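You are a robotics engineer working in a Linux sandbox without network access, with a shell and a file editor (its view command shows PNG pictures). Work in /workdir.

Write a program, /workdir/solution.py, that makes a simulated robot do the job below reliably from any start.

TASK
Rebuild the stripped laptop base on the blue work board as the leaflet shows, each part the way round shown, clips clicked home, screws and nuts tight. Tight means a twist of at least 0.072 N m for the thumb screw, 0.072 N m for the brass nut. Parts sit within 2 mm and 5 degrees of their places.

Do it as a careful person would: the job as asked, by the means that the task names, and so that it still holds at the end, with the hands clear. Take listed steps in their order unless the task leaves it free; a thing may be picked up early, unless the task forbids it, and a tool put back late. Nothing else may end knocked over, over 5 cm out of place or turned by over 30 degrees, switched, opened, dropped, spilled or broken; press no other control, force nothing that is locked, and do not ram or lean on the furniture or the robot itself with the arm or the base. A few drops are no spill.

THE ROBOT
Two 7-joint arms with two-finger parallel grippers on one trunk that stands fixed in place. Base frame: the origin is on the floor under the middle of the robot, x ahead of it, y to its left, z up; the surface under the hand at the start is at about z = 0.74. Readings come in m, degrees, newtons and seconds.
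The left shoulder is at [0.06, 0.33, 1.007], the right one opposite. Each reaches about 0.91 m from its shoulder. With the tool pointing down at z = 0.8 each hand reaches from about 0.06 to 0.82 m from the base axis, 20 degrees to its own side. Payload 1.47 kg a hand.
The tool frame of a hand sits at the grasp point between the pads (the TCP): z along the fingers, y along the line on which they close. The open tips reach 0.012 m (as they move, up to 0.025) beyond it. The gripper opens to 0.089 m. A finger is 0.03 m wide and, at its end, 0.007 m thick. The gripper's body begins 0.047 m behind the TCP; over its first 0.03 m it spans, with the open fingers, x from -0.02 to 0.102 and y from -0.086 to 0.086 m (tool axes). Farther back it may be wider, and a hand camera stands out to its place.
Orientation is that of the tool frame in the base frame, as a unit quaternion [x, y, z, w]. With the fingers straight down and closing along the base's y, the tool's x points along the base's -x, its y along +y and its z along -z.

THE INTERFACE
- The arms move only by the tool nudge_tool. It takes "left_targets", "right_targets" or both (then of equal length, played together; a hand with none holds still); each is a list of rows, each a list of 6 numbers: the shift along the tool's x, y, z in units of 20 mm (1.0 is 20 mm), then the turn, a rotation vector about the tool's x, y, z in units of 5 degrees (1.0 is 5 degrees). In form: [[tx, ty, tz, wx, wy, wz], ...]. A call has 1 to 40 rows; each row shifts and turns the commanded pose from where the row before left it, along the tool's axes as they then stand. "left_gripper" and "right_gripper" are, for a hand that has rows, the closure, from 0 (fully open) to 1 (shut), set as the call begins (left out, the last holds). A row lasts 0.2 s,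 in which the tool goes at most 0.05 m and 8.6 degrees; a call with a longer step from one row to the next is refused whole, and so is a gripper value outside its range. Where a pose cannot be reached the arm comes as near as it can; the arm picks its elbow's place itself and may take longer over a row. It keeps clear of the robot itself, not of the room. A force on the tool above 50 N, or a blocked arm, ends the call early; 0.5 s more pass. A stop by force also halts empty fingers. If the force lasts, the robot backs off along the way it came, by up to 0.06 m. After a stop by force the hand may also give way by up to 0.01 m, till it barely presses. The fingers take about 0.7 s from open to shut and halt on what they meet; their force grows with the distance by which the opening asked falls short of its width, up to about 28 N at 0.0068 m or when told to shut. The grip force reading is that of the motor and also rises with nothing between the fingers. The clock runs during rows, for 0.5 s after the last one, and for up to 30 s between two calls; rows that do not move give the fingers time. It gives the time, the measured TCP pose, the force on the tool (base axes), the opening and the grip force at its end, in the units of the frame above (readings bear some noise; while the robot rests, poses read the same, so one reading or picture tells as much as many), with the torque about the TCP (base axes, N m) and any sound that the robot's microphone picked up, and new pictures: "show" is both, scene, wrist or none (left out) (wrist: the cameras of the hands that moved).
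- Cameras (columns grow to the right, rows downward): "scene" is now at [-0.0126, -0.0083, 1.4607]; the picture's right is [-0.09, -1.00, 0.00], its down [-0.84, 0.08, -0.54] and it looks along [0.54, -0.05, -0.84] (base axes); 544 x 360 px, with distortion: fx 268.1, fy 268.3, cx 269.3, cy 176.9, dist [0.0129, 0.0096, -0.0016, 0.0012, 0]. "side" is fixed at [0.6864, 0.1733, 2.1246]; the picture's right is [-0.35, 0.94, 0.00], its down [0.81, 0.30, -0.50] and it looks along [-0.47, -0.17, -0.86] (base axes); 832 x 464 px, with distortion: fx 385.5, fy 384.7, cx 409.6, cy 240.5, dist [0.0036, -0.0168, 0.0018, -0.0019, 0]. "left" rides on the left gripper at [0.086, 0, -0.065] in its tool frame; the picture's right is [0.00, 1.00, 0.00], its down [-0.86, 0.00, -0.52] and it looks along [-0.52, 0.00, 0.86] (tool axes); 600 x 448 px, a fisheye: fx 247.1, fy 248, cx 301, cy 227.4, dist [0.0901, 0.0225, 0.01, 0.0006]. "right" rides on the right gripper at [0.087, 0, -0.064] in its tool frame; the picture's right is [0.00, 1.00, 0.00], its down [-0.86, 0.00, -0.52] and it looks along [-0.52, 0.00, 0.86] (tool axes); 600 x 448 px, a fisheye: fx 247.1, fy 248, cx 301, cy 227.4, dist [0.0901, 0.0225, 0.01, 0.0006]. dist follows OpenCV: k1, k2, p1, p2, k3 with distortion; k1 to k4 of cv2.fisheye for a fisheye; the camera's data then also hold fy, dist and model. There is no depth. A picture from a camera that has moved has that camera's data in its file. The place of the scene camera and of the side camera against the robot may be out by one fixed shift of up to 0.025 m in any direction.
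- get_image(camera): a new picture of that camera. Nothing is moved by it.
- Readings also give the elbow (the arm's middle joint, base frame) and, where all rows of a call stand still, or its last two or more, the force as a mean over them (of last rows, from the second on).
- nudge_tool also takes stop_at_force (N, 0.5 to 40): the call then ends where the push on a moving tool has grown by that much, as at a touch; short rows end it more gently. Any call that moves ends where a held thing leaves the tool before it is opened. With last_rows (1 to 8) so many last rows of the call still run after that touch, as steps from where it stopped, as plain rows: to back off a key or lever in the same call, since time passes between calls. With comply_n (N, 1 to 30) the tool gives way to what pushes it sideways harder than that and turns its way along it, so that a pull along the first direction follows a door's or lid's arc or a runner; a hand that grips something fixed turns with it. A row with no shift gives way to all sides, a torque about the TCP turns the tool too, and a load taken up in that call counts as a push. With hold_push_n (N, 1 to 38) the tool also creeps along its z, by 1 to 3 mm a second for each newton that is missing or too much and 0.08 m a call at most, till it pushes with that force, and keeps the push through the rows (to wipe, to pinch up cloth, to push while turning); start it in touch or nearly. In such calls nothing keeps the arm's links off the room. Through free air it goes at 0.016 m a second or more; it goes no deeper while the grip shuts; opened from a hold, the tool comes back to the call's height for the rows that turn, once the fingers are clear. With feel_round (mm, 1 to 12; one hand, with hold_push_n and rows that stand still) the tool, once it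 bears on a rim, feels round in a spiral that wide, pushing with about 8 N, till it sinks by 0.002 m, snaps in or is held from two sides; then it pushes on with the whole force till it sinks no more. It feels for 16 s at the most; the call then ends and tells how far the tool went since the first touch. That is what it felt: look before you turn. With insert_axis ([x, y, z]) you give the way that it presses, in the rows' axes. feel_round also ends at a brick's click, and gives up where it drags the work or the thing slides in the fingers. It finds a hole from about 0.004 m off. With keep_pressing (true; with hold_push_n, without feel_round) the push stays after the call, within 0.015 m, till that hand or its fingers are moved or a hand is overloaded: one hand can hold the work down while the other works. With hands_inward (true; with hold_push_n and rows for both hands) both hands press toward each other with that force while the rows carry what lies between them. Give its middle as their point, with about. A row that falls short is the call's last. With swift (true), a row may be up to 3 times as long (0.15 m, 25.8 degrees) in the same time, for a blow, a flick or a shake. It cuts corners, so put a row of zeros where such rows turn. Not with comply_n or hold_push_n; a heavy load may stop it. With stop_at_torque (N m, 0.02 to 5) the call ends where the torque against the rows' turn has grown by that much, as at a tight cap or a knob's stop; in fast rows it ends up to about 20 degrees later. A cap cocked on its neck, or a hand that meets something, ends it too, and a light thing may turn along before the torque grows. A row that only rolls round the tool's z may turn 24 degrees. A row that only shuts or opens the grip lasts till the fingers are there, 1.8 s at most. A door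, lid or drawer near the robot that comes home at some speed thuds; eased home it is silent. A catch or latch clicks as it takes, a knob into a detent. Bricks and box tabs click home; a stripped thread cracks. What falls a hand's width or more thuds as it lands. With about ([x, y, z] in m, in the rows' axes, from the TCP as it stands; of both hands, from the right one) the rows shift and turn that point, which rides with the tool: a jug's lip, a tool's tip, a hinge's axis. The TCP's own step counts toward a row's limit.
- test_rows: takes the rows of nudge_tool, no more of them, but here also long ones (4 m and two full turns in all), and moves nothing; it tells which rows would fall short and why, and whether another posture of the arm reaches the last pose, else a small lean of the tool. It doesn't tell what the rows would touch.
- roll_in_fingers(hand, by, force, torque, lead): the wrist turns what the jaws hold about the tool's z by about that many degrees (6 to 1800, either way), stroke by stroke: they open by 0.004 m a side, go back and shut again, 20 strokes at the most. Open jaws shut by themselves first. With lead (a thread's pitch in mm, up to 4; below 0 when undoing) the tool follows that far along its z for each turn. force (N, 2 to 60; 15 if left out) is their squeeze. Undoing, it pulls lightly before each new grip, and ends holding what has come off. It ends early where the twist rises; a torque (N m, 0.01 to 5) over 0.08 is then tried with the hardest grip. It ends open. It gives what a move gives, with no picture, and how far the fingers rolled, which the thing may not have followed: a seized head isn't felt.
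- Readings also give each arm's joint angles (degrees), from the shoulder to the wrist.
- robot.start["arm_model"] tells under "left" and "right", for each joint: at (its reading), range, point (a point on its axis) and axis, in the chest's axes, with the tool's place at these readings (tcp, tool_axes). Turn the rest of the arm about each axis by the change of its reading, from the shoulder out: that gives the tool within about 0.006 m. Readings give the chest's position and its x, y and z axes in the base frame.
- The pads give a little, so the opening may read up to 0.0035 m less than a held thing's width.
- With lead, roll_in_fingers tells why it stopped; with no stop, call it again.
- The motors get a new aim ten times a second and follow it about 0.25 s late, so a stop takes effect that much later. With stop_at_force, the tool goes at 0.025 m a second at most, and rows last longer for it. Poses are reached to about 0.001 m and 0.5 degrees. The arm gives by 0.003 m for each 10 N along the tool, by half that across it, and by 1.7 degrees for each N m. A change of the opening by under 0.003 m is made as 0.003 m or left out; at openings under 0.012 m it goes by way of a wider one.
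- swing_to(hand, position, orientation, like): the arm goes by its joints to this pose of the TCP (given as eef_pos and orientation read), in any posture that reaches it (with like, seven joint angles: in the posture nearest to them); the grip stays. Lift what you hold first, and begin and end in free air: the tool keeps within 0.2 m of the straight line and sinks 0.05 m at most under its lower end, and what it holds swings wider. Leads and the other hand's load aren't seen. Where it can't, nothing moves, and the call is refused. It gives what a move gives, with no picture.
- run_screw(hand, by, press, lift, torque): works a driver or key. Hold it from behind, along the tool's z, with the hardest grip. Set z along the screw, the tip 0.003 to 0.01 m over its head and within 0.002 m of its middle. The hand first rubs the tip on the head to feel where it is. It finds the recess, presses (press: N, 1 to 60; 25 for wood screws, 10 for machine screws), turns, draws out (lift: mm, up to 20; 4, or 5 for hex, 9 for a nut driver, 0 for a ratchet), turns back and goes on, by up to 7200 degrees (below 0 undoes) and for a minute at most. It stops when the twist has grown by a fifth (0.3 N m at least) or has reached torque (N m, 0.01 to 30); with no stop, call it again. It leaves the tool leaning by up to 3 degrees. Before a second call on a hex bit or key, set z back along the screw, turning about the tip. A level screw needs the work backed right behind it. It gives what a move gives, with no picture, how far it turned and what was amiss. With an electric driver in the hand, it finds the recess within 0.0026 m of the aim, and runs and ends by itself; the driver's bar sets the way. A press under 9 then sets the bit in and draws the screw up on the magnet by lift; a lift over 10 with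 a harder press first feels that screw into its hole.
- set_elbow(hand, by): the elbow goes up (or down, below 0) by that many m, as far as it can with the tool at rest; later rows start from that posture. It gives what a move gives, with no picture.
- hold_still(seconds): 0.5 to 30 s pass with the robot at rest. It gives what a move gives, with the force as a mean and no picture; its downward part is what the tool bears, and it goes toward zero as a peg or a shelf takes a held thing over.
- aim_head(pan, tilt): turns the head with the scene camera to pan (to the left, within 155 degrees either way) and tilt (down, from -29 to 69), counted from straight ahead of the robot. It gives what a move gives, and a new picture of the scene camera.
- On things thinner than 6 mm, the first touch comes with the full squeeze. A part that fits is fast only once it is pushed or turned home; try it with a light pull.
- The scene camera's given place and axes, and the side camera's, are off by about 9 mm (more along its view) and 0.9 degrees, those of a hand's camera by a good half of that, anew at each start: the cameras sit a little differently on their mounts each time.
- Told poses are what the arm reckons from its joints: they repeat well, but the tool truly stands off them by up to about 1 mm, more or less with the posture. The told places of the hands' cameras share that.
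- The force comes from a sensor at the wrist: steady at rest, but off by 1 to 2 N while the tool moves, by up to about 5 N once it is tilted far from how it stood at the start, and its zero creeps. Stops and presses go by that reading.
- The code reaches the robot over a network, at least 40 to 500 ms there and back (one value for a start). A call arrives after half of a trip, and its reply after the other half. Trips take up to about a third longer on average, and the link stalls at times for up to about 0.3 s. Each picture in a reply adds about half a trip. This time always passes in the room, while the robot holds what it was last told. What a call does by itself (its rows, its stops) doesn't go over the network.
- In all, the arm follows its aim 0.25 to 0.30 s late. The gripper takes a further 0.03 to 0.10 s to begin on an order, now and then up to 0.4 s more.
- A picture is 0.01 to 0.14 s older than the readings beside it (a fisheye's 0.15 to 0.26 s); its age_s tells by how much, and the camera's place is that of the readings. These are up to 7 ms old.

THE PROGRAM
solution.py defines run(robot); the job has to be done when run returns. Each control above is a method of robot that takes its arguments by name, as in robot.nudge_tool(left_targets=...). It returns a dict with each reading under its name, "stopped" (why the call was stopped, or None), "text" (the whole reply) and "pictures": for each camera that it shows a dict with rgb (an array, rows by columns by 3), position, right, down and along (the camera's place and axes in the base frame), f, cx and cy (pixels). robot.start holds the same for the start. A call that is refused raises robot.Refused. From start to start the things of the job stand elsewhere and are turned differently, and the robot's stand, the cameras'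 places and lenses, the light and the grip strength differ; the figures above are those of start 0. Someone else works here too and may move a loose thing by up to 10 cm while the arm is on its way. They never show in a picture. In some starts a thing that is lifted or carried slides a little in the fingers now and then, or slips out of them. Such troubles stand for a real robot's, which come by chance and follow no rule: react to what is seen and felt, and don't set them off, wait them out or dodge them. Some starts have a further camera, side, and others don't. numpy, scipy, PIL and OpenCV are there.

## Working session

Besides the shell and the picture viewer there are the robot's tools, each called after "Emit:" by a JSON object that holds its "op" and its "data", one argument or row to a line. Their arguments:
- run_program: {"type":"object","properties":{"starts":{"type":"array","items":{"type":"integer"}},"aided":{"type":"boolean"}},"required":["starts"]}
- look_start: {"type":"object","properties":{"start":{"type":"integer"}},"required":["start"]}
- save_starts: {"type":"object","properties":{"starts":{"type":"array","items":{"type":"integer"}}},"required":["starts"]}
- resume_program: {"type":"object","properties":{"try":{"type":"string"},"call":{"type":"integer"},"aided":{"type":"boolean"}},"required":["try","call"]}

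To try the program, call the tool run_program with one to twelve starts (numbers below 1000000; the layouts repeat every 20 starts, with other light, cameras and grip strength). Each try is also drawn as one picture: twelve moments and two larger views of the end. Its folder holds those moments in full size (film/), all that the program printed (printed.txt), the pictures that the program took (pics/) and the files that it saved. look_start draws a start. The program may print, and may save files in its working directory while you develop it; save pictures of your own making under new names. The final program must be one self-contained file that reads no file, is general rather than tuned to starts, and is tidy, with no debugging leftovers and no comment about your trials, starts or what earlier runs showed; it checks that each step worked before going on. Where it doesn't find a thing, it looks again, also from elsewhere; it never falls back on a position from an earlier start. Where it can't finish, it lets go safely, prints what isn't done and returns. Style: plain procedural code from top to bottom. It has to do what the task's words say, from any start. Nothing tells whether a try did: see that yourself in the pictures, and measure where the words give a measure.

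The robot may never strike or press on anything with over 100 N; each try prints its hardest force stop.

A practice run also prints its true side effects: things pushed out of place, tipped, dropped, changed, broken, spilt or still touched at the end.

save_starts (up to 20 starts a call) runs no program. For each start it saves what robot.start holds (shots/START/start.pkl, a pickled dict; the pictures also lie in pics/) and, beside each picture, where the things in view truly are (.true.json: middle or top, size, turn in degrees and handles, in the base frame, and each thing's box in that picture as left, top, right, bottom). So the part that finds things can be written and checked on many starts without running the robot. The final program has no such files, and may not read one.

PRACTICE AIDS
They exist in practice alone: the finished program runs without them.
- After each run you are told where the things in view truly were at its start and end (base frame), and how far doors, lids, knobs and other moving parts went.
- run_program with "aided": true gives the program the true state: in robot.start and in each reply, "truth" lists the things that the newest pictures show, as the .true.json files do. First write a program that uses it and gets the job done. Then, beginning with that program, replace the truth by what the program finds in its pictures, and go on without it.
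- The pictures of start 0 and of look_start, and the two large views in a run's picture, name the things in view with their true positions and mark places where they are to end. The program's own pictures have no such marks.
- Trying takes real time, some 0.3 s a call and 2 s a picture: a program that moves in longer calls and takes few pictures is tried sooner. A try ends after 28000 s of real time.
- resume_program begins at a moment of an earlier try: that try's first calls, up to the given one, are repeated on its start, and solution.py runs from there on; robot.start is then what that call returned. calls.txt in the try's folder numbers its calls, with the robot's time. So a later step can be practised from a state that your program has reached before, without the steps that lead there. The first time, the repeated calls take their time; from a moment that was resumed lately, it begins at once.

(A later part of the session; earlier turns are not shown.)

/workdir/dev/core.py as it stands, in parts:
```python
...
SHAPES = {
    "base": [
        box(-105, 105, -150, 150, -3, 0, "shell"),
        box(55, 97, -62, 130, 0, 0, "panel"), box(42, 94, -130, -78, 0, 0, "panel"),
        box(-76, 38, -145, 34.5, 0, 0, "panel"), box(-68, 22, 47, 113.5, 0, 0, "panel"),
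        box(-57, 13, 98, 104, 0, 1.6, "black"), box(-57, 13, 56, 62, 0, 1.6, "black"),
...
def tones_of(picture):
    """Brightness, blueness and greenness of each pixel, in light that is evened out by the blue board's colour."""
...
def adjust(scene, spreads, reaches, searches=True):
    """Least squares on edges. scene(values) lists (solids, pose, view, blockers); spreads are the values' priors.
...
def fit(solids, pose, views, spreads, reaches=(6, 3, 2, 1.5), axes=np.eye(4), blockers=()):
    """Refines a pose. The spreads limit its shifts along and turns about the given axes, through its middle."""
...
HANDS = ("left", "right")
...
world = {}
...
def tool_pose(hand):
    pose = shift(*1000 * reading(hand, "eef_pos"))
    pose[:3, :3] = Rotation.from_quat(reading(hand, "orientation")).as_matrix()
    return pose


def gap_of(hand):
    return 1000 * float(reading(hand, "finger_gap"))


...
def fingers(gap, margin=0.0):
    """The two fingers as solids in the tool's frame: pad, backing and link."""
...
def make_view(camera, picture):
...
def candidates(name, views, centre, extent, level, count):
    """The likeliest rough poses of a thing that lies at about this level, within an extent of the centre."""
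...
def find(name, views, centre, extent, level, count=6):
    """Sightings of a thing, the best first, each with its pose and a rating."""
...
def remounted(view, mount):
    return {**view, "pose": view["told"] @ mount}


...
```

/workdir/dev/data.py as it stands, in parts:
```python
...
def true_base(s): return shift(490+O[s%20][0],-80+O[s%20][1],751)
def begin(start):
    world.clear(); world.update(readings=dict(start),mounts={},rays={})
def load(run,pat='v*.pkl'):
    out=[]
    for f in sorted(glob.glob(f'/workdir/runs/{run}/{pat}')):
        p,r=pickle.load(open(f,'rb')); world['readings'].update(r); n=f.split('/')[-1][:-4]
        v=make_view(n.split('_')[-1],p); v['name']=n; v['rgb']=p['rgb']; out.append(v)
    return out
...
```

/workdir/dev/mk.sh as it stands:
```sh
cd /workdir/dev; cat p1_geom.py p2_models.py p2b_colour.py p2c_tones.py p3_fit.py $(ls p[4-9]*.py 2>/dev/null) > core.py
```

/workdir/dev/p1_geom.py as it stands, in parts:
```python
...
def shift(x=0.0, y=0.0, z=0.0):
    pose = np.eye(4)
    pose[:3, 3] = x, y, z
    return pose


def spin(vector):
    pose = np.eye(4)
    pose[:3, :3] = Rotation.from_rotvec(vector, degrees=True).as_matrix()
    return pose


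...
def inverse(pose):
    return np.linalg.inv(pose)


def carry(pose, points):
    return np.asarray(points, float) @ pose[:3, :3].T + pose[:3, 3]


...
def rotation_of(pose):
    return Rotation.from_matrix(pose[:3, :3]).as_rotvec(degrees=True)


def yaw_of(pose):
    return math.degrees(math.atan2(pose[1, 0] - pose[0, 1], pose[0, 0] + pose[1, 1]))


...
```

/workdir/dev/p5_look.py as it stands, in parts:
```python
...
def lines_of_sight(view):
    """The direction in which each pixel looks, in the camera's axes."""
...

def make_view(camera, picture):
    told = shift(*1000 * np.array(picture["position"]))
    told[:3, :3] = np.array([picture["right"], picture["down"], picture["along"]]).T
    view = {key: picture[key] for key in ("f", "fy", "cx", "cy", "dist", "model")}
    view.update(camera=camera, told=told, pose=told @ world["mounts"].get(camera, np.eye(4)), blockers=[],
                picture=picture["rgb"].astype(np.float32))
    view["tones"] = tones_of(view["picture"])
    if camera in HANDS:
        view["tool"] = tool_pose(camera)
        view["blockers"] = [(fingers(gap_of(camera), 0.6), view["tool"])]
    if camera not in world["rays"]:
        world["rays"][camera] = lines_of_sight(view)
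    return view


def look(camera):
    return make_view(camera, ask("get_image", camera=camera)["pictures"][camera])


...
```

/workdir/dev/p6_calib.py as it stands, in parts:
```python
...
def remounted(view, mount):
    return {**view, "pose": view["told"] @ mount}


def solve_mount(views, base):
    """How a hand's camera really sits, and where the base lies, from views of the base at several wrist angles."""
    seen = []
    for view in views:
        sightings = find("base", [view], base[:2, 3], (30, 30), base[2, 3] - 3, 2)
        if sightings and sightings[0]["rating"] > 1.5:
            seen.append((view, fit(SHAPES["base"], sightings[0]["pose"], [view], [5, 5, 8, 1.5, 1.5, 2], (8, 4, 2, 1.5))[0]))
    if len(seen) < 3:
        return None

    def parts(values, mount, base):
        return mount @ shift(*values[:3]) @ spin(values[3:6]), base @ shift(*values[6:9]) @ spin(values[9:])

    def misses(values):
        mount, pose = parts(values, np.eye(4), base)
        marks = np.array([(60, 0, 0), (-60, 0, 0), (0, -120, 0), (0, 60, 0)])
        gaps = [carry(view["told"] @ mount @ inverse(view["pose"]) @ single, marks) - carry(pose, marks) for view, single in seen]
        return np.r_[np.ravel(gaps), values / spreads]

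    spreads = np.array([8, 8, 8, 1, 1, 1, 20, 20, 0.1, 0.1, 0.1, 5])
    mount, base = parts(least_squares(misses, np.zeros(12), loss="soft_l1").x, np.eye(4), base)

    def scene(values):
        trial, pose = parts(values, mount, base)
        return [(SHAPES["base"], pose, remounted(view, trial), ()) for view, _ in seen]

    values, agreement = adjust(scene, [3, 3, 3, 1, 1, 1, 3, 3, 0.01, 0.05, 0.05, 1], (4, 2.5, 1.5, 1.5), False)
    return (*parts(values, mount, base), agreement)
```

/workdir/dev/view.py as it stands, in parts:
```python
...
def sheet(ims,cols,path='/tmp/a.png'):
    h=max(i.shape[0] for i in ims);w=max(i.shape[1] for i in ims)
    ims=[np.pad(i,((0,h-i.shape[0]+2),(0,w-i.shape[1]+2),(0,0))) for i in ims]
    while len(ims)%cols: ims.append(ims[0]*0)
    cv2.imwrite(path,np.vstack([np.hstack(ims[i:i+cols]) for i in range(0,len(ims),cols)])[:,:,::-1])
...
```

```bash
cd /workdir/dev; cat > t.py <<'EOF'
from data import *
R0=spin([-24.4,-24.35,87.58])[:3,:3]
for s in (0,2,3,4):
    run=f'008_start{s}'; st=pickle.load(open(f'/workdir/runs/{run}/start.pkl','rb')); begin(st)
    for h in HANDS:
        rows=[]
        for f in sorted(glob.glob(f'/workdir/runs/{run}/v*_{h}.pkl')):
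            p,r=pickle.load(open(f,'rb')); world['readings'].update(r); v=make_view(h,p)
            Rt=v['told'][:3,:3]@R0.T
            rows.append((v['told'][:3,3]-v['tool'][:3,3]-Rt@[86.5,0,-65.1],v['tool'][:3,3],rotation_of(shift()@np.block([[Rt@v['tool'][:3,:3].T,np.zeros((3,1))],[np.zeros((1,3)),np.ones((1,1))]]))))
        print(s,h)
        for d,t,a in rows: print('    ',d,t,a)
print(p['position'].tolist() if hasattr(p['position'],'tolist') else p['position'],list(p['right']))
EOF
python t.py
```

```text
0 left
     [ 0.11  0.52 -0.18] [379.2 177.2 891.5] [-0.06  0.07 -0.09]
     [0.03 0.41 0.27] [548.1 184.3 891. ] [-0.01 -0.    0.01]
     [ 0.31 -0.04  0.27] [539.8 345.  891.1] [ 0.07  0.11 -0.04]
     [-0.13  0.62 -0.01] [371.9 342.8 891. ] [-0.01  0.06 -0.11]
     [-0.02  0.64  0.24] [378.  -17.8 891.3] [ 0.05  0.12 -0.1 ]
     [-0.16  0.47  0.02] [519.8 -82.6 892.1] [ 0.02  0.03 -0.12]
     [-0.42  0.63 -0.26] [ 470.7 -134.3  805.8] [-0.02  0.08 -0.06]
     [-0.07  0.17  0.07] [ 470.  -135.2  806.1] [ 0.1   0.17 -0.02]
     [-0.77  0.17  0.3 ] [ 470.  -135.   806.1] [ 0.    0.17 -0.03]
0 right
     [-1.05  0.57 -0.43] [ 369.6 -356.5  890.6] [-0.08  0.13  0.02]
     [-0.98  0.07 -0.26] [ 541.1 -353.9  890.7] [-0.03  0.03 -0.06]
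     [-1.23  0.83 -0.71] [ 531.1 -514.9  892.2] [-0.04  0.16 -0.03]
     [-0.72  0.47 -0.06] [ 354.3 -516.3  890.2] [ 0.02  0.24 -0.02]
     [-0.71 -0.11 -0.36] [ 378.8 -154.2  891.1] [ 0.09  0.1  -0.11]
     [-1.16 -0.06 -0.58] [520.2 -87.2 890.8] [ 0.01  0.11 -0.11]
     [-0.99  0.37 -0.48] [ 469.4 -135.4  806.1] [-0.01  0.06 -0.05]
     [-1.01  0.5  -0.03] [ 470.7 -134.5  805.7] [ 0.02  0.16 -0.05]
     [-0.96  0.61  0.02] [ 470.3 -135.2  806.3] [ 0.03  0.21 -0.08]
2 left
     [ 0.62 -0.44 -0.04] [476.1 236.8 891.1] [-0.09 -0.16 -0.08]
     [ 0.68 -0.44  0.57] [645.2 238.6 890.8] [-0.09 -0.16  0.03]
     [ 0.55 -0.3   0.32] [638.9 398.  890.8] [-0.03 -0.06 -0.03]
     [ 0.66 -0.16  0.09] [467.5 398.5 891.7] [-0.03 -0.08  0.01]
     [ 0.7  -0.24  0.34] [480.1  41.8 890.8] [-0.12 -0.1   0.05]
     [ 0.48 -0.36  0.16] [619.2 -26.6 891.1] [-0.13 -0.04 -0.01]
     [ 0.6  -0.1  -0.09] [570.1 -85.7 806.2] [-0.16 -0.12 -0.03]
     [0.58 0.01 0.17] [570.3 -85.2 806.5] [ 0.03 -0.09 -0.02]
     [ 0.26 -0.18  0.03] [570.3 -85.  806.4] [-0.01  0.02 -0.1 ]
2 right
     [ 1.17 -0.38  0.07] [ 473.6 -301.3  891.6] [-0.08 -0.12  0.07]
     [ 0.89  0.1  -0.22] [ 643.4 -302.5  891. ] [-0.17 -0.19  0.09]
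     [ 1.1   0.23 -0.1 ] [ 635.6 -461.5  891.3] [-0.13 -0.02  0.04]
     [ 0.98 -0.07 -0.08] [ 462.8 -462.   891.5] [-0.14 -0.08  0.11]
     [ 1.01 -0.26  0.12] [ 479.3 -105.8  890.8] [-0.11 -0.04 -0.04]
     [ 0.87 -0.2   0.64] [620.1 -38.1 890.9] [-0.08 -0.1   0.05]
     [0.94 0.15 0.08] [570. -85. 807.] [-0.06 -0.09  0.06]
     [ 0.51 -0.17  0.18] [570.  -84.8 805.6] [-0.16 -0.02  0.06]
     [ 0.24  0.17 -0.21] [570.2 -84.9 805.3] [-0.05  0.04  0.03]
3 left
     [ 0.88 -0.27  0.23] [467.4 398.8 891.1] [ 0.08  0.04 -0.05]
     [ 0.92 -0.14  0.26] [638.5 397.  890.9] [0.06 0.03 0.06]
     [ 0.38 -0.02  0.4 ] [631.1 555.  891.9] [ 0.04 -0.02 -0.03]
     [0.55 0.08 0.09] [455.4 555.7 889.8] [0.07 0.02 0.04]
     [ 0.93 -0.23  0.42] [478.1 203.2 891.2] [-0.03  0.1  -0.06]
     [ 0.51 -0.37 -0.05] [618.4 132.8 891.6] [ 0.1  -0.03 -0.01]
     [ 0.54 -0.06  0.2 ] [569.6  64.3 806.2] [ 0.06  0.09 -0.01]
     [0.7  0.37 0.33] [569.9  65.1 805.9] [-0.03  0.12 -0.02]
     [ 0.67 -0.03  0.46] [570.1  65.5 806.4] [ 0.07  0.1  -0.01]
3 right
     [ 0.9   0.09 -0.01] [ 479.5 -137.8  891.2] [-0.04  0.06  0.01]
     [ 0.86  0.21 -0.13] [ 647.5 -143.6  891.2] [-0.06  0.11  0.03]
     [0.97 0.55 0.09] [ 642.9 -303.5  891.2] [-0.03  0.01 -0.06]
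     [0.88 0.08 0.04] [ 473.4 -300.   891.4] [-0.06  0.07 -0.05]
     [1.12 0.22 0.04] [479.3  53.9 890.7] [-0.05  0.04 -0.03]
     [ 0.83  0.2  -0.88] [613.4 116.3 891.5] [-0.09  0.16 -0.07]
     [ 0.97  0.37 -0.12] [569.4  64.6 805.9] [-0.02  0.03 -0.03]
     [ 0.8  -0.07  0.  ] [570.1  65.8 805.3] [ 0.04  0.16 -0.03]
     [0.62 0.3  0.18] [569.6  64.7 807.1] [0.01 0.11 0.03]
4 left
     [0.69 0.32 0.29] [321.8 343.2 891. ] [-0.02  0.05 -0.09]
     [0.65 0.02 0.19] [491.6 346.1 890.3] [-0.03 -0.07  0.  ]
     [0.82 0.12 0.03] [479.9 504.5 890.7] [ 0.02 -0.03 -0.14]
     [1.03 0.36 0.14] [302.2 507.9 890.6] [-0.04 -0.05 -0.09]
     [ 0.92 -0.05  0.09] [330.3 140.3 891.5] [-0.05  0.03  0.01]
     [ 0.72 -0.08  0.33] [470.1  73.8 890.4] [-0.08  0.01 -0.16]
     [0.61 0.15 0.25] [419.9  14.6 806.3] [-0.1  -0.07 -0.14]
     [0.57 0.16 0.43] [420.4  15.3 806.3] [-0.04 -0.02 -0.14]
     [0.5  0.3  0.22] [420.5  14.6 806.5] [ 0.03  0.09 -0.21]
4 right
     [ 0.61  0.62 -0.04] [ 330.  -184.7  891.6] [-0.02 -0.01 -0.06]
     [ 0.2   0.62 -0.18] [ 498.5 -194.   891.5] [-0.08 -0.06 -0.14]
     [1.02 0.26 0.  ] [ 489.3 -355.6  890.8] [-0.16 -0.01 -0.11]
     [0.87 0.31 0.11] [ 321.1 -354.9  890.7] [ 0.01  0.04 -0.08]
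     [ 1.2   0.55 -0.21] [328.7  10.7 891.1] [-0.07  0.01 -0.09]
     [0.62 0.68 0.1 ] [470.2  74.5 890.1] [-0.09 -0.04 -0.14]
     [ 0.71  0.3  -0.09] [419.6  14.8 806.9] [-0.05 -0.05 -0.08]
     [ 0.59 -0.01  0.41] [419.4  15.4 805.3] [-0.05 -0.   -0.08]
     [ 0.13  1.14 -0.08] [420.8  14.9 806.6] [-0.02  0.14 -0.01]
[0.505, 0.0365, 0.8716] [np.float64(0.2382), np.float64(-0.9712), np.float64(-0.0015)]
```

```bash
cd /workdir/dev; cat > t.py <<'EOF'
from data import *
M=pickle.load(open('mounts008.pkl','rb'))
C0=shift(86.5,0,-65.1)@spin([-24.4,-24.35,87.58])
res={k:[] for k in 'abcd'}
for s in (0,2,3,4,5,9):
    run=f'008_start{s}'; begin(pickle.load(open(f'/workdir/runs/{run}/start.pkl','rb')))
    for h in HANDS:
        m,b=M[s,h]; Vs=load(run,f'v*_{h}.pkl')[4:]; obs=[]
        if (s,h)==(3,'right'): continue
        for v in Vs:
            w=remounted(v,m); p,a=fit(SHAPES['base'],b,[w],[3,3,3,.5,.5,1],(4,2,1.5,1.5)); obs.append(inverse(w['pose'])@p)
        for k in 'abcd':
            def cam(v):
                if k=='a': return v['told']
                if k=='b': return v['tool']@C0
                T=v['told'].copy(); T[:3,3]=v['tool'][:3,3]+T[:3,:3]@C0[:3,:3].T@C0[:3,3]
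                if k=='d': T[:3,3]=(T[:3,3]+v['told'][:3,3])/2
                return T
            marks=np.array([(-20,-55,0),(20,-55,0),(-60,-55,0),(-20,-15,0),(-20,-95,0)])
            def f(x):
                B=b@shift(*x[6:9])@spin(x[9:])
                return np.r_[np.ravel([carry(cam(v)@m@shift(*x[:3])@spin(x[3:6])@o,marks)-carry(B,marks) for v,o in zip(Vs,obs)]),x*np.array([.01]*3+[.1]*3+[.01,.01,10,.3,.3,.1])]
            r=least_squares(f,np.zeros(12)); e=r.fun[:-12].reshape(-1,3); res[k].append(np.sqrt((e**2).mean(0)))
for k in res: print(k,np.sqrt((np.array(res[k])**2).mean(0)).round(3).tolist())
EOF
python t.py
```

```text
a [0.193, 0.15, 0.265]
b [0.179, 0.116, 0.199]
c [0.184, 0.119, 0.196]
d [0.167, 0.117, 0.21]
```

```bash
cd /workdir/dev; python - <<'EOF'
import re
s=open('p5_look.py').read()
old=s[s.index('def make_view'):s.index('def look(')]
new='''def make_view(camera, picture):
    view = {key: picture[key] for key in ("f", "fy", "cx", "cy", "dist", "model")}
    view.update(camera=camera, pose=shift(*1000 * np.array(picture["position"])), blockers=[], picture=picture["rgb"].astype(np.float32))
    view["pose"][:3, :3] = np.array([picture["right"], picture["down"], picture["along"]]).T
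    view["tones"] = tones_of(view["picture"])
    if camera in HANDS:
        view["tool"] = tool_pose(camera)
        view["pose"] = view["tool"] @ world["mounts"].setdefault(camera, inverse(view["tool"]) @ view["pose"])
        view["blockers"] = [(fingers(gap_of(camera), 0.6), view["tool"])]
    if camera not in world["rays"]:
        world["rays"][camera] = lines_of_sight(view)
    return view


'''
open('p5_look.py','w').write(s.replace(old,new))
s=open('p6_calib.py').read()
s=s.replace('view["told"] @ mount}','view["tool"] @ mount}').replace('view["told"] @ mount @','view["tool"] @ mount @').replace('np.eye(4), base)','told, base)').replace('    spreads = np.array([8','    told = world["mounts"][views[0]["camera"]]\n    spreads = np.array([8')
open('p6_calib.py','w').write(s)
EOF
sh mk.sh; cat > tc.py <<'EOF'
from data import *
out={}
for s in (0,2,3,4,5,9):
    run=f'008_start{s}'; begin(pickle.load(open(f'/workdir/runs/{run}/start.pkl','rb')))
    for h in HANDS:
        Vs=load(run,f'v*_{h}.pkl'); Vs=[Vs[1]]+Vs[4:]; touch=pickle.load(open(f'/workdir/runs/{run}/touch_{h}.pkl','rb'))
        if (s,h)==(3,'right'): del Vs[2]
        B=true_base(s)@shift(7,-9,0); B[2,3]=touch[2,3]-24.5; t=time.time()
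        r=solve_mount(Vs,B)
        m,b,a=r; out[s,h]=(m,b)
        print(s,h,'mount',m[:3,3],rotation_of(m),'base',(b-true_base(s))[:3,3],rotation_of(b),'%.2f %.1fs'%(a,time.time()-t))
pickle.dump(out,open('mounts008.pkl','wb'))
EOF
python tc.py; python - <<'EOF'
import json
d=json.load(open('/workdir/shots/3/pics/000_scene.true.json')); print(json.dumps(d)[:1800])
EOF
```

```text
0 left mount [ 91.03   2.98 -65.77] [-24.51 -24.68  87.93] base [-0.52 -0.52  0.2 ] [ 0.02  0.03 -0.11] 0.63 1.1s
0 right mount [ 75.98  -0.07 -59.99] [-24.93 -24.74  87.95] base [-0.02 -0.04  0.1 ] [0.04 0.01 0.02] 0.73 1.3s
2 left mount [ 88.53   5.02 -63.87] [-23.94 -25.06  87.64] base [0.5  0.26 0.1 ] [ 0.05 -0.01 -0.06] 0.71 1.0s
2 right mount [ 87.58   3.49 -57.48] [-24.1  -24.71  87.65] base [ 0.31 -0.16 -0.1 ] [ 0.04  0.01 -0.03] 0.72 1.4s
3 left mount [ 82.47  -1.82 -64.86] [-24.65 -24.58  87.38] base [-0.14 -0.04 -0.2 ] [ 0.01 -0.01 -0.2 ] 0.69 1.1s
3 right mount [ 87.75   5.99 -59.48] [-23.99 -24.65  87.4 ] base [ 0.71 -0.6   0.  ] [ 0.04 -0.02 -0.03] 0.66 1.0s
4 left mount [ 86.38  -1.75 -66.86] [-24.5  -24.87  87.73] base [-0.94 -0.12 -0.4 ] [ 0.04  0.03 -0.03] 0.74 1.0s
4 right mount [ 81.01   1.24 -58.85] [-24.83 -24.62  88.06] base [ 0.28 -0.08 -0.1 ] [0.02 0.03 0.02] 0.72 1.3s
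5 left mount [ 82.97  -3.68 -62.35] [-24.31 -24.04  87.06] base [-0.34  0.03 -0.3 ] [ 0.02 -0.01  0.14] 0.63 1.3s
5 right mount [ 85.57   4.4  -67.62] [-25.31 -24.44  88.  ] base [ 0.31 -0.42 -0.4 ] [ 0.03  0.03 -0.25] 0.69 1.3s
9 left mount [ 86.52  -0.67 -59.72] [-24.41 -24.76  87.37] base [-0.62  0.97 -0.3 ] [ 0.06 -0.02  0.09] 0.53 1.1s
9 right mount [ 86.12  -4.63 -63.45] [-23.97 -24.35  87.79] base [0.23 0.18 0.2 ] [ 0.04 -0.04 -0.17] 0.65 1.3s
{"time_s": 0.0, "things": [{"name": "laptop speaker", "centre": [0.629, 0.496, 0.754], "size": [0.07, 0.016, 0.013], "yaw": 82.0, "tilt": 0, "foot_top_z": [0.748, 0.761], "box": [163, 144, 178, 150]}, {"name": "laptop speaker", "centre": [0.564, 0.511, 0.754], "size": [0.07, 0.016, 0.013], "yaw": -122.0, "tilt": 0, "foot_top_z": [0.748, 0.761], "box": [155, 153, 168, 163]}, {"name": "red port card", "centre": [0.525, 0.325, 0.76], "size": [0.022, 0.064, 0.009], "yaw": -90.0, "tilt": 0, "foot_top_z": [0.756, 0.765], "box": [197, 160, 206, 174]}, {"name": "orange switch card", "centre": [0.518, 0.465, 0.76], "size": [0.036, 0.016, 0.009], "yaw": -90.0, "tilt": 0, "foot_top_z": [0.756, 0.765], "box": [163, 164, 173, 168]}, {"name": "laptop mainboard", "centre": [0.658, -0.17, 0.77], "size": [0.176, 0.108, 0.017], "yaw": -90.0, "tilt": 0, "foot_top_z": [0.762, 0.779], "box": [300, 140, 343, 161]}, {"name": "socket processor", "centre": [0.435, 0.048, 0.757], "size": [0.035, 0.035, 0.002], "yaw": -90.0, "tilt": 0, "foot_top_z": [0.756, 0.758], "box": [262, 186, 272, 194]}, {"name": "laptop heat sink", "centre": [0.44, -0.098, 0.753], "size": [0.088, 0.118, 0.025], "yaw": -83.0, "tilt": 12, "foot_top_z": [0.732, 0.775], "box": [295, 177, 316, 206]}, {"name": "laptop fan", "centre": [0.452, -0.328, 0.752], "size": [0.056, 0.067, 0.01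], "yaw": -173.0, "tilt": 10, "foot_top_z": [0.74, 0.763], "box": [357, 187, 377, 201]}, {"name": "power jack", "centre": [0.455, 0.354, 0.754], "size": [0.016, 0.014, 0.013], "yaw": -26.0, "tilt": 0, "foot_top_z": [0.748, 0.761], "box": [187, 178, 193, 183]}, {"name": "small drive", "centre": [0.61, 0.335, 0.752], "size": [0.054, 0.078, 0.008], "yaw": -90.0, "tilt": 0, "foot_top_z": [0.748, 0.756], "box": [196, 145, 213, 161]}, {"name": "thumb scr
```

```bash
cd /workdir/dev; cat > t.py <<'EOF'
from data import *
M=pickle.load(open('mounts008.pkl','rb'))
R0=spin([-24.4,-24.35,87.58])[:3,:3]
for s,h in ((9,'left'),(9,'right'),(0,'left'),(5,'left')):
    run=f'008_start{s}'; begin(pickle.load(open(f'/workdir/runs/{run}/start.pkl','rb'))); m,b=M[s,h]; world['mounts'][h]=m
    for f in sorted(glob.glob(f'/workdir/runs/{run}/v*_{h}.pkl')):
        p,r=pickle.load(open(f,'rb')); world['readings'].update(r); v=make_view(h,p)
        Rt=np.array([p['right'],p['down'],p['along']]).T@R0.T
        q,a=fit(SHAPES['base'],b,[v],[3,3,3,.5,.5,1],(4,2,1.5,1.5)); d=inverse(b)@q
        print(s,f[-20:],1000*np.array(p['position'])-v['tool'][:3,3]-Rt@[86.5,0,-65.1],carry(d,[-20,-55,0])-[-20,-55,0],rotation_of(d),'%.2f'%a,r['time'])
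EOF
python t.py
```

```text
9 v001_survey_left.pkl [ 0.64 -0.36  0.42] [ 0.46 -0.23  0.95] [-0.22 -0.11 -0.06] 0.68 4.9
9 v003_survey_left.pkl [ 0.71 -0.16  0.62] [-0.4  -0.56  0.52] [-0.07 -0.07 -0.04] 0.73 7.5
9 v005_survey_left.pkl [ 0.96 -0.39 -0.35] [0. 0. 0.] [ 0.  0. -0.] 0.00 10.0
9 v007_survey_left.pkl [ 1.   -0.37  0.02] [0. 0. 0.] [ 0.  0. -0.] 0.00 12.8
9 v009_survey_left.pkl [ 1.56 -0.38  0.57] [-0.22 -0.15 -0.08] [0.13 0.01 0.08] 0.64 16.3
9 9/v010_high_left.pkl [ 1.12 -0.2   0.74] [-0.03 -0.09  0.56] [-0.29 -0.17 -0.05] 0.64 18.7
9 t9/v011_low_left.pkl [ 0.76 -0.35  0.52] [-0.09  0.31  0.25] [-0.09 -0.01 -0.  ] 0.70 20.9
9 t9/v012_low_left.pkl [ 0.39 -0.31 -0.11] [-1.41 -1.36  0.62] [-0.21 -0.04 -0.  ] 0.65 24.7
9 t9/v013_low_left.pkl [ 0.38 -0.36 -0.07] [ 0.05 -2.68  0.29] [ 0.26 -0.01 -0.05] 0.71 28.5
9 002_survey_right.pkl [ 0.77 -0.22 -0.08] [ 1.03 -0.06 -0.39] [-0.03 -0.    0.01] 0.65 4.9
9 004_survey_right.pkl [1.04 0.02 0.47] [ 0.82  0.92 -0.38] [ 0.04  0.18 -0.15] 0.61 7.5
9 006_survey_right.pkl [ 0.86 -0.05 -0.28] [ 0.  0. -0.] [0. 0. 0.] 0.00 10.0
9 008_survey_right.pkl [ 1.02 -0.37  0.02] [ 0.  0. -0.] [0. 0. 0.] 0.00 12.8
9 014_survey_right.pkl [ 2.02 -0.15 -0.13] [-0.49 -0.18 -0.2 ] [-0.   -0.03  0.  ] 0.68 39.3
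9 /v015_high_right.pkl [ 0.64 -0.34  0.24] [0.3  0.02 0.15] [-0.11 -0.05 -0.02] 0.67 41.7
9 9/v016_low_right.pkl [ 1.44 -0.34  0.38] [-0.16  0.17 -0.34] [ 0.16 -0.05  0.  ] 0.73 43.8
9 9/v017_low_right.pkl [ 0.65 -0.26  0.3 ] [ 0.01 -0.07  0.22] [ 0.01  0.17 -0.05] 0.71 47.6
9 9/v018_low_right.pkl [ 0.66  0.11 -0.37] [ 0.02 -0.01 -0.05] [ 0.01 -0.13  0.04] 0.70 51.5
0 v001_survey_left.pkl [ 0.11  0.52 -0.18] [ 0.19 -0.22 -0.8 ] [ 0.02 -0.19 -0.03] 0.68 9.2
0 v003_survey_left.pkl [0.03 0.41 0.27] [-0.95  0.32 -2.28] [ 0.13 -0.22 -0.04] 0.80 11.1
0 v005_survey_left.pkl [ 0.31 -0.04  0.27] [-0. -0. -0.] [0. 0. 0.] 0.00 12.9
0 v007_survey_left.pkl [-0.13  0.62 -0.01] [-1.39 -0.31 -1.3 ] [-0.1  -0.03  0.26] 0.38 15.0
0 v009_survey_left.pkl [-0.02  0.64  0.24] [ 0.   -0.07  0.69] [-0.09 -0.1   0.13] 0.69 17.9
0 0/v010_high_left.pkl [-0.16  0.47  0.02] [-0.58 -0.24 -0.47] [ 0.01 -0.11  0.05] 0.69 19.9
0 t0/v011_low_left.pkl [-0.42  0.63 -0.26] [ 0.34  0.39 -0.37] [ 0.12 -0.12  0.07] 0.75 21.6
0 t0/v012_low_left.pkl [-0.07  0.17  0.07] [ 0.02  0.16 -0.12] [ 0.03 -0.11 -0.07] 0.72 24.9
0 t0/v013_low_left.pkl [-0.77  0.17  0.3 ] [-0.01  0.03 -0.17] [ 0.04  0.15 -0.05] 0.76 28.3
5 v001_survey_left.pkl [0.17 0.34 0.26] [ 0.52  0.16 -1.33] [ 0.05  0.09 -0.16] 0.68 4.9
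5 v003_survey_left.pkl [ 0.42  0.43 -0.32] [-0.11 -0.01 -0.25] [ 0.06  0.03 -0.14] 0.62 8.1
5 v005_survey_left.pkl [ 0.46  0.15 -0.13] [ 0.  0. -0.] [ 0. -0.  0.] 0.00 11.2
5 v007_survey_left.pkl [0.41 0.51 0.02] [ 0.  0. -0.] [ 0. -0.  0.] 0.00 14.2
5 v009_survey_left.pkl [ 0.46  0.74 -0.08] [-0.06 -0.11 -0.18] [ 0.05 -0.08 -0.05] 0.59 18.2
5 5/v010_high_left.pkl [0.07 0.43 0.47] [ 0.09 -0.12  0.34] [-0.03  0.13 -0.03] 0.64 21.0
5 t5/v011_low_left.pkl [0.49 0.17 0.45] [-0.    0.01 -0.28] [ 0.12  0.01 -0.  ] 0.71 23.5
5 t5/v012_low_left.pkl [0.06 0.67 0.21] [-0.02  0.07  0.18] [-0.05  0.2   0.1 ] 0.60 27.7
5 t5/v013_low_left.pkl [-0.06  0.42  0.01] [ 0.08 -0.06  0.01] [ 0.01 -0.04  0.05] 0.67 31.8
```

```bash
cd /workdir/dev; cat > t.py <<'EOF'
from data import *
M=pickle.load(open('mounts008.pkl','rb'))
ims=[]
for s,h in ((9,'left'),(5,'left'),(0,'right')):
    run=f'008_start{s}'; begin(pickle.load(open(f'/workdir/runs/{run}/start.pkl','rb'))); m,b=M[s,h]
    Vs=load(run,f'v*_{h}.pkl'); Vs=[Vs[1]]+Vs[4:]
    for v in Vs:
        S=find('base',[v],b[:2,3]+[7,-9],(30,30),b[2,3]-3,2)
        print(s,v['name'],[(round(x['rating'],2),(x['pose']-b)[:3,3],round(yaw_of(x['pose']),1)) for x in S])
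        if s==9: ims.append(v['rgb'])
V.sheet(ims[2:],2)
EOF
python t.py
```

```text
9 v003_survey_left [(0.58, array([ 6.8 , -8.58, -0.07]), 180.0)]
9 v009_survey_left [(4.33, array([-0.25,  0.26,  3.96]), 0.0)]
9 v010_high_left [(3.85, array([1.14, 1.34, 2.78]), 0.4)]
9 v011_low_left [(2.89, array([3.97, 6.39, 1.47]), -0.3)]
9 v012_low_left [(2.55, array([0.27, 4.57, 1.13]), 0.1)]
9 v013_low_left [(2.51, array([-1.49,  2.23, -0.47]), -0.2)]
5 v003_survey_left []
5 v009_survey_left [(4.23, array([-2.73,  1.04,  2.68]), -0.4), (1.77, array([ 20.03, -11.11,   0.09]), 179.2)]
5 v010_high_left [(4.31, array([-1.93,  2.92,  1.47]), -0.2), (1.68, array([ 20.38, -11.52,   0.05]), 178.6)]
5 v011_low_left [(4.35, array([-2.09,  3.07,  2.08]), -0.4), (1.76, array([ 19.05, -10.13,   0.19]), 179.7)]
5 v012_low_left [(3.76, array([-2.  , -2.82,  1.64]), -0.3), (1.02, array([20.75, -4.25,  0.86]), 179.0)]
5 v013_low_left [(3.54, array([ 2.4 , -0.67, -0.38]), -0.5), (1.1, array([ 22.65, -38.01,   0.33]), -73.7)]
0 v004_survey_right []
0 v014_survey_right [(4.69, array([-14.71,   1.58,   2.46]), 0.5), (1.74, array([ 7.21, -1.31,  0.39]), -178.7)]
0 v015_high_right [(4.95, array([-13.71,   1.37,   3.91]), 0.5), (1.91, array([  6.81, -12.94,   1.55]), -179.9)]
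0 v016_low_right [(4.9, array([-12.81,   3.5 ,   3.29]), 0.4), (2.03, array([11.04, -7.8 ,  0.52]), -179.8)]
0 v017_low_right [(4.3, array([ 2.06, 12.88,  2.68]), 0.2), (1.51, array([ 25.33, -32.08,   0.7 ]), 179.8)]
0 v018_low_right [(3.26, array([11.55,  4.3 , -1.47]), 0.4), (1.42, array([ 29.47, -38.81,   0.48]), -76.1)]
```

View /tmp/a.png

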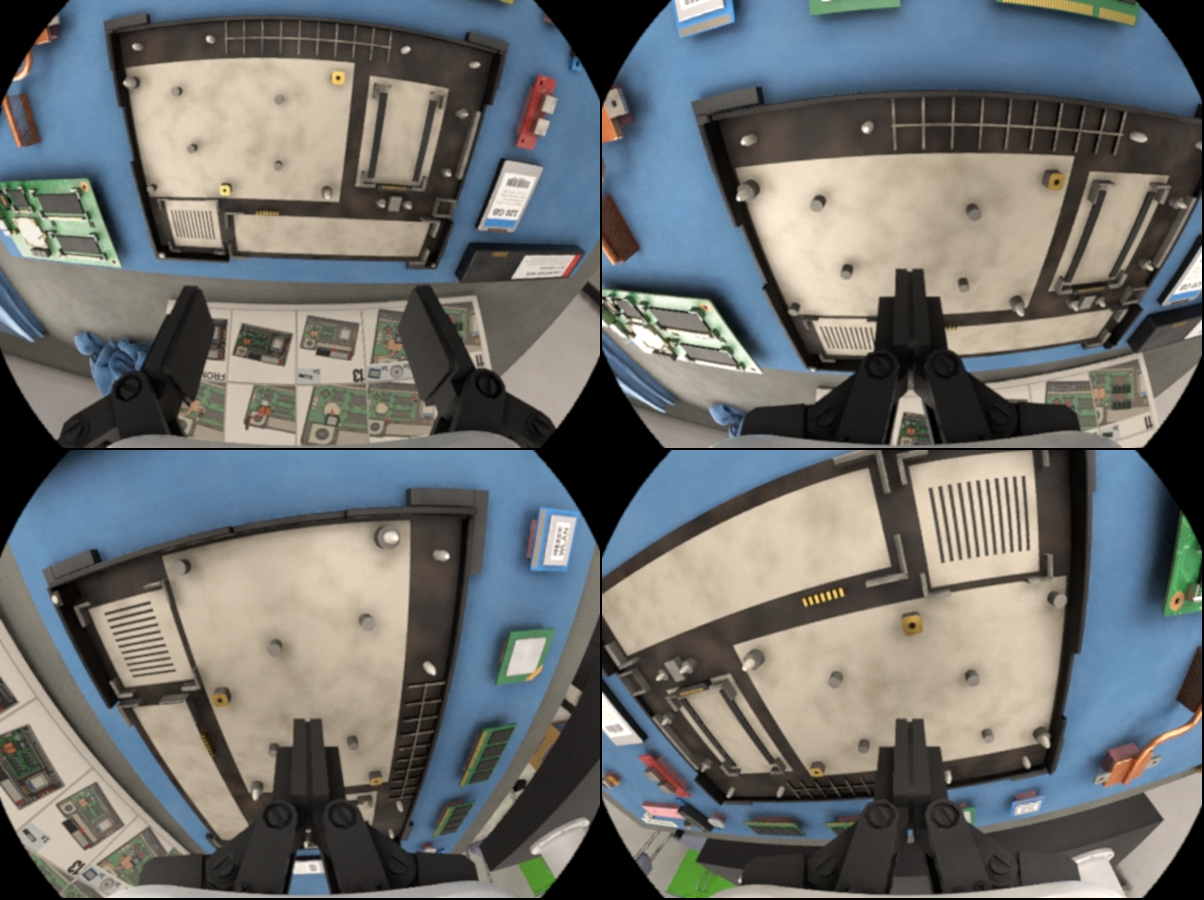

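```bash
cd /workdir/dev; cat > p6_calib.py <<'EOF'
# ---------------------------------------------------------------- calibrating the hand cameras

def remounted(view, mount):
    return {**view, "pose": view["tool"] @ mount}


def solve_mount(views, base):
    """How a hand's camera really sits, and where the base lies, from views of the base at several wrist angles."""
    solids, mount, spreads = SHAPES["base"], world["mounts"][views[0]["camera"]], np.array([8, 8, 8, 1, 1, 1, 20, 20, 0.05, 0.1, 0.1, 5])
    marks = np.array([(60, 0, 0), (-60, 0, 0), (0, -120, 0), (0, 60, 0)])

    def changed(values):
        return mount @ shift(*values[:3]) @ spin(values[3:6]), base @ shift(*values[6:9]) @ spin(values[9:])

    def misses(values):
        trial, pose = changed(values)
        gaps = [carry(view["tool"] @ trial @ from_camera, marks) - carry(pose, marks) for view, from_camera in seen]
        return np.r_[np.ravel(gaps), values / spreads]

    def scene(values):
        trial, pose = changed(values)
        return [(solids, pose, remounted(view, trial), ()) for view in views]

    for _ in range(2):
        seen = []
        for view in (remounted(view, mount) for view in views):
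            guesses = [base] + candidates("base", [view], base[:2, 3], (30, 30), base[2, 3] - 3, 1)
            pose, agreement = max((fit(solids, guess, [view], [8, 8, 8, 1.5, 1.5, 2], (16, 8, 4, 2, 1.5)) for guess in guesses), key=lambda f: f[1])
            if agreement > 0.45:
                seen.append((view, inverse(view["pose"]) @ pose))
        mount, base = changed(least_squares(misses, np.zeros(12), loss="soft_l1", f_scale=0.5).x)
    values, agreement = adjust(scene, [3, 3, 3, 1, 1, 1, 3, 3, 0.01, 0.05, 0.05, 1], (3, 2, 1.5), False)
    return (*changed(values), agreement * len(seen) / len(views))
EOF
sh mk.sh; python tc.py
```

```text
0 left mount [ 90.58   2.45 -66.29] [-24.37 -24.46  87.68] base [-0.67 -0.26  0.2 ] [-0.03  0.03  0.15] 0.64 2.3s
0 right mount [ 76.01  -0.09 -59.97] [-24.94 -24.75  87.91] base [-0.05 -0.02  0.1 ] [0.05 0.01 0.06] 0.73 2.1s
2 left mount [ 88.34   4.8  -64.06] [-23.89 -24.96  87.51] base [0.38 0.34 0.1 ] [ 0.01 -0.01  0.07] 0.71 2.1s
2 right mount [ 87.59   3.5  -57.47] [-24.1  -24.71  87.65] base [ 0.32 -0.16 -0.1 ] [ 0.03  0.01 -0.04] 0.72 2.1s
3 left mount [ 82.42  -1.95 -64.88] [-24.65 -24.54  87.31] base [-0.21 -0.02 -0.2 ] [-0.   -0.01 -0.12] 0.69 2.1s
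3 right mount [ 87.75   5.97 -59.47] [-23.99 -24.65  87.39] base [ 0.71 -0.59  0.  ] [ 0.04 -0.01 -0.03] 0.66 1.9s
4 left mount [ 86.32  -1.88 -66.87] [-24.49 -24.83  87.65] base [-1.02 -0.12 -0.4 ] [0.03 0.04 0.07] 0.73 2.1s
4 right mount [ 81.     1.24 -58.85] [-24.83 -24.62  88.05] base [ 0.28 -0.1  -0.1 ] [0.04 0.05 0.03] 0.72 2.3s
5 left mount [ 82.98  -3.61 -62.34] [-24.3  -24.06  87.08] base [-0.31  0.03 -0.3 ] [ 0.01 -0.01  0.1 ] 0.63 2.1s
5 right mount [ 85.56   4.38 -67.63] [-25.31 -24.44  88.  ] base [ 0.3  -0.43 -0.4 ] [ 0.05  0.03 -0.25] 0.69 2.3s
9 left mount [ 86.18  -2.5  -59.35] [-24.54 -24.59  87.43] base [-0.48 -0.26 -0.3 ] [ 0.04 -0.    0.04] 0.66 2.2s
9 right mount [ 86.11  -4.65 -63.46] [-23.97 -24.34  87.79] base [0.22 0.18 0.2 ] [ 0.05 -0.04 -0.17] 0.65 2.2s
```

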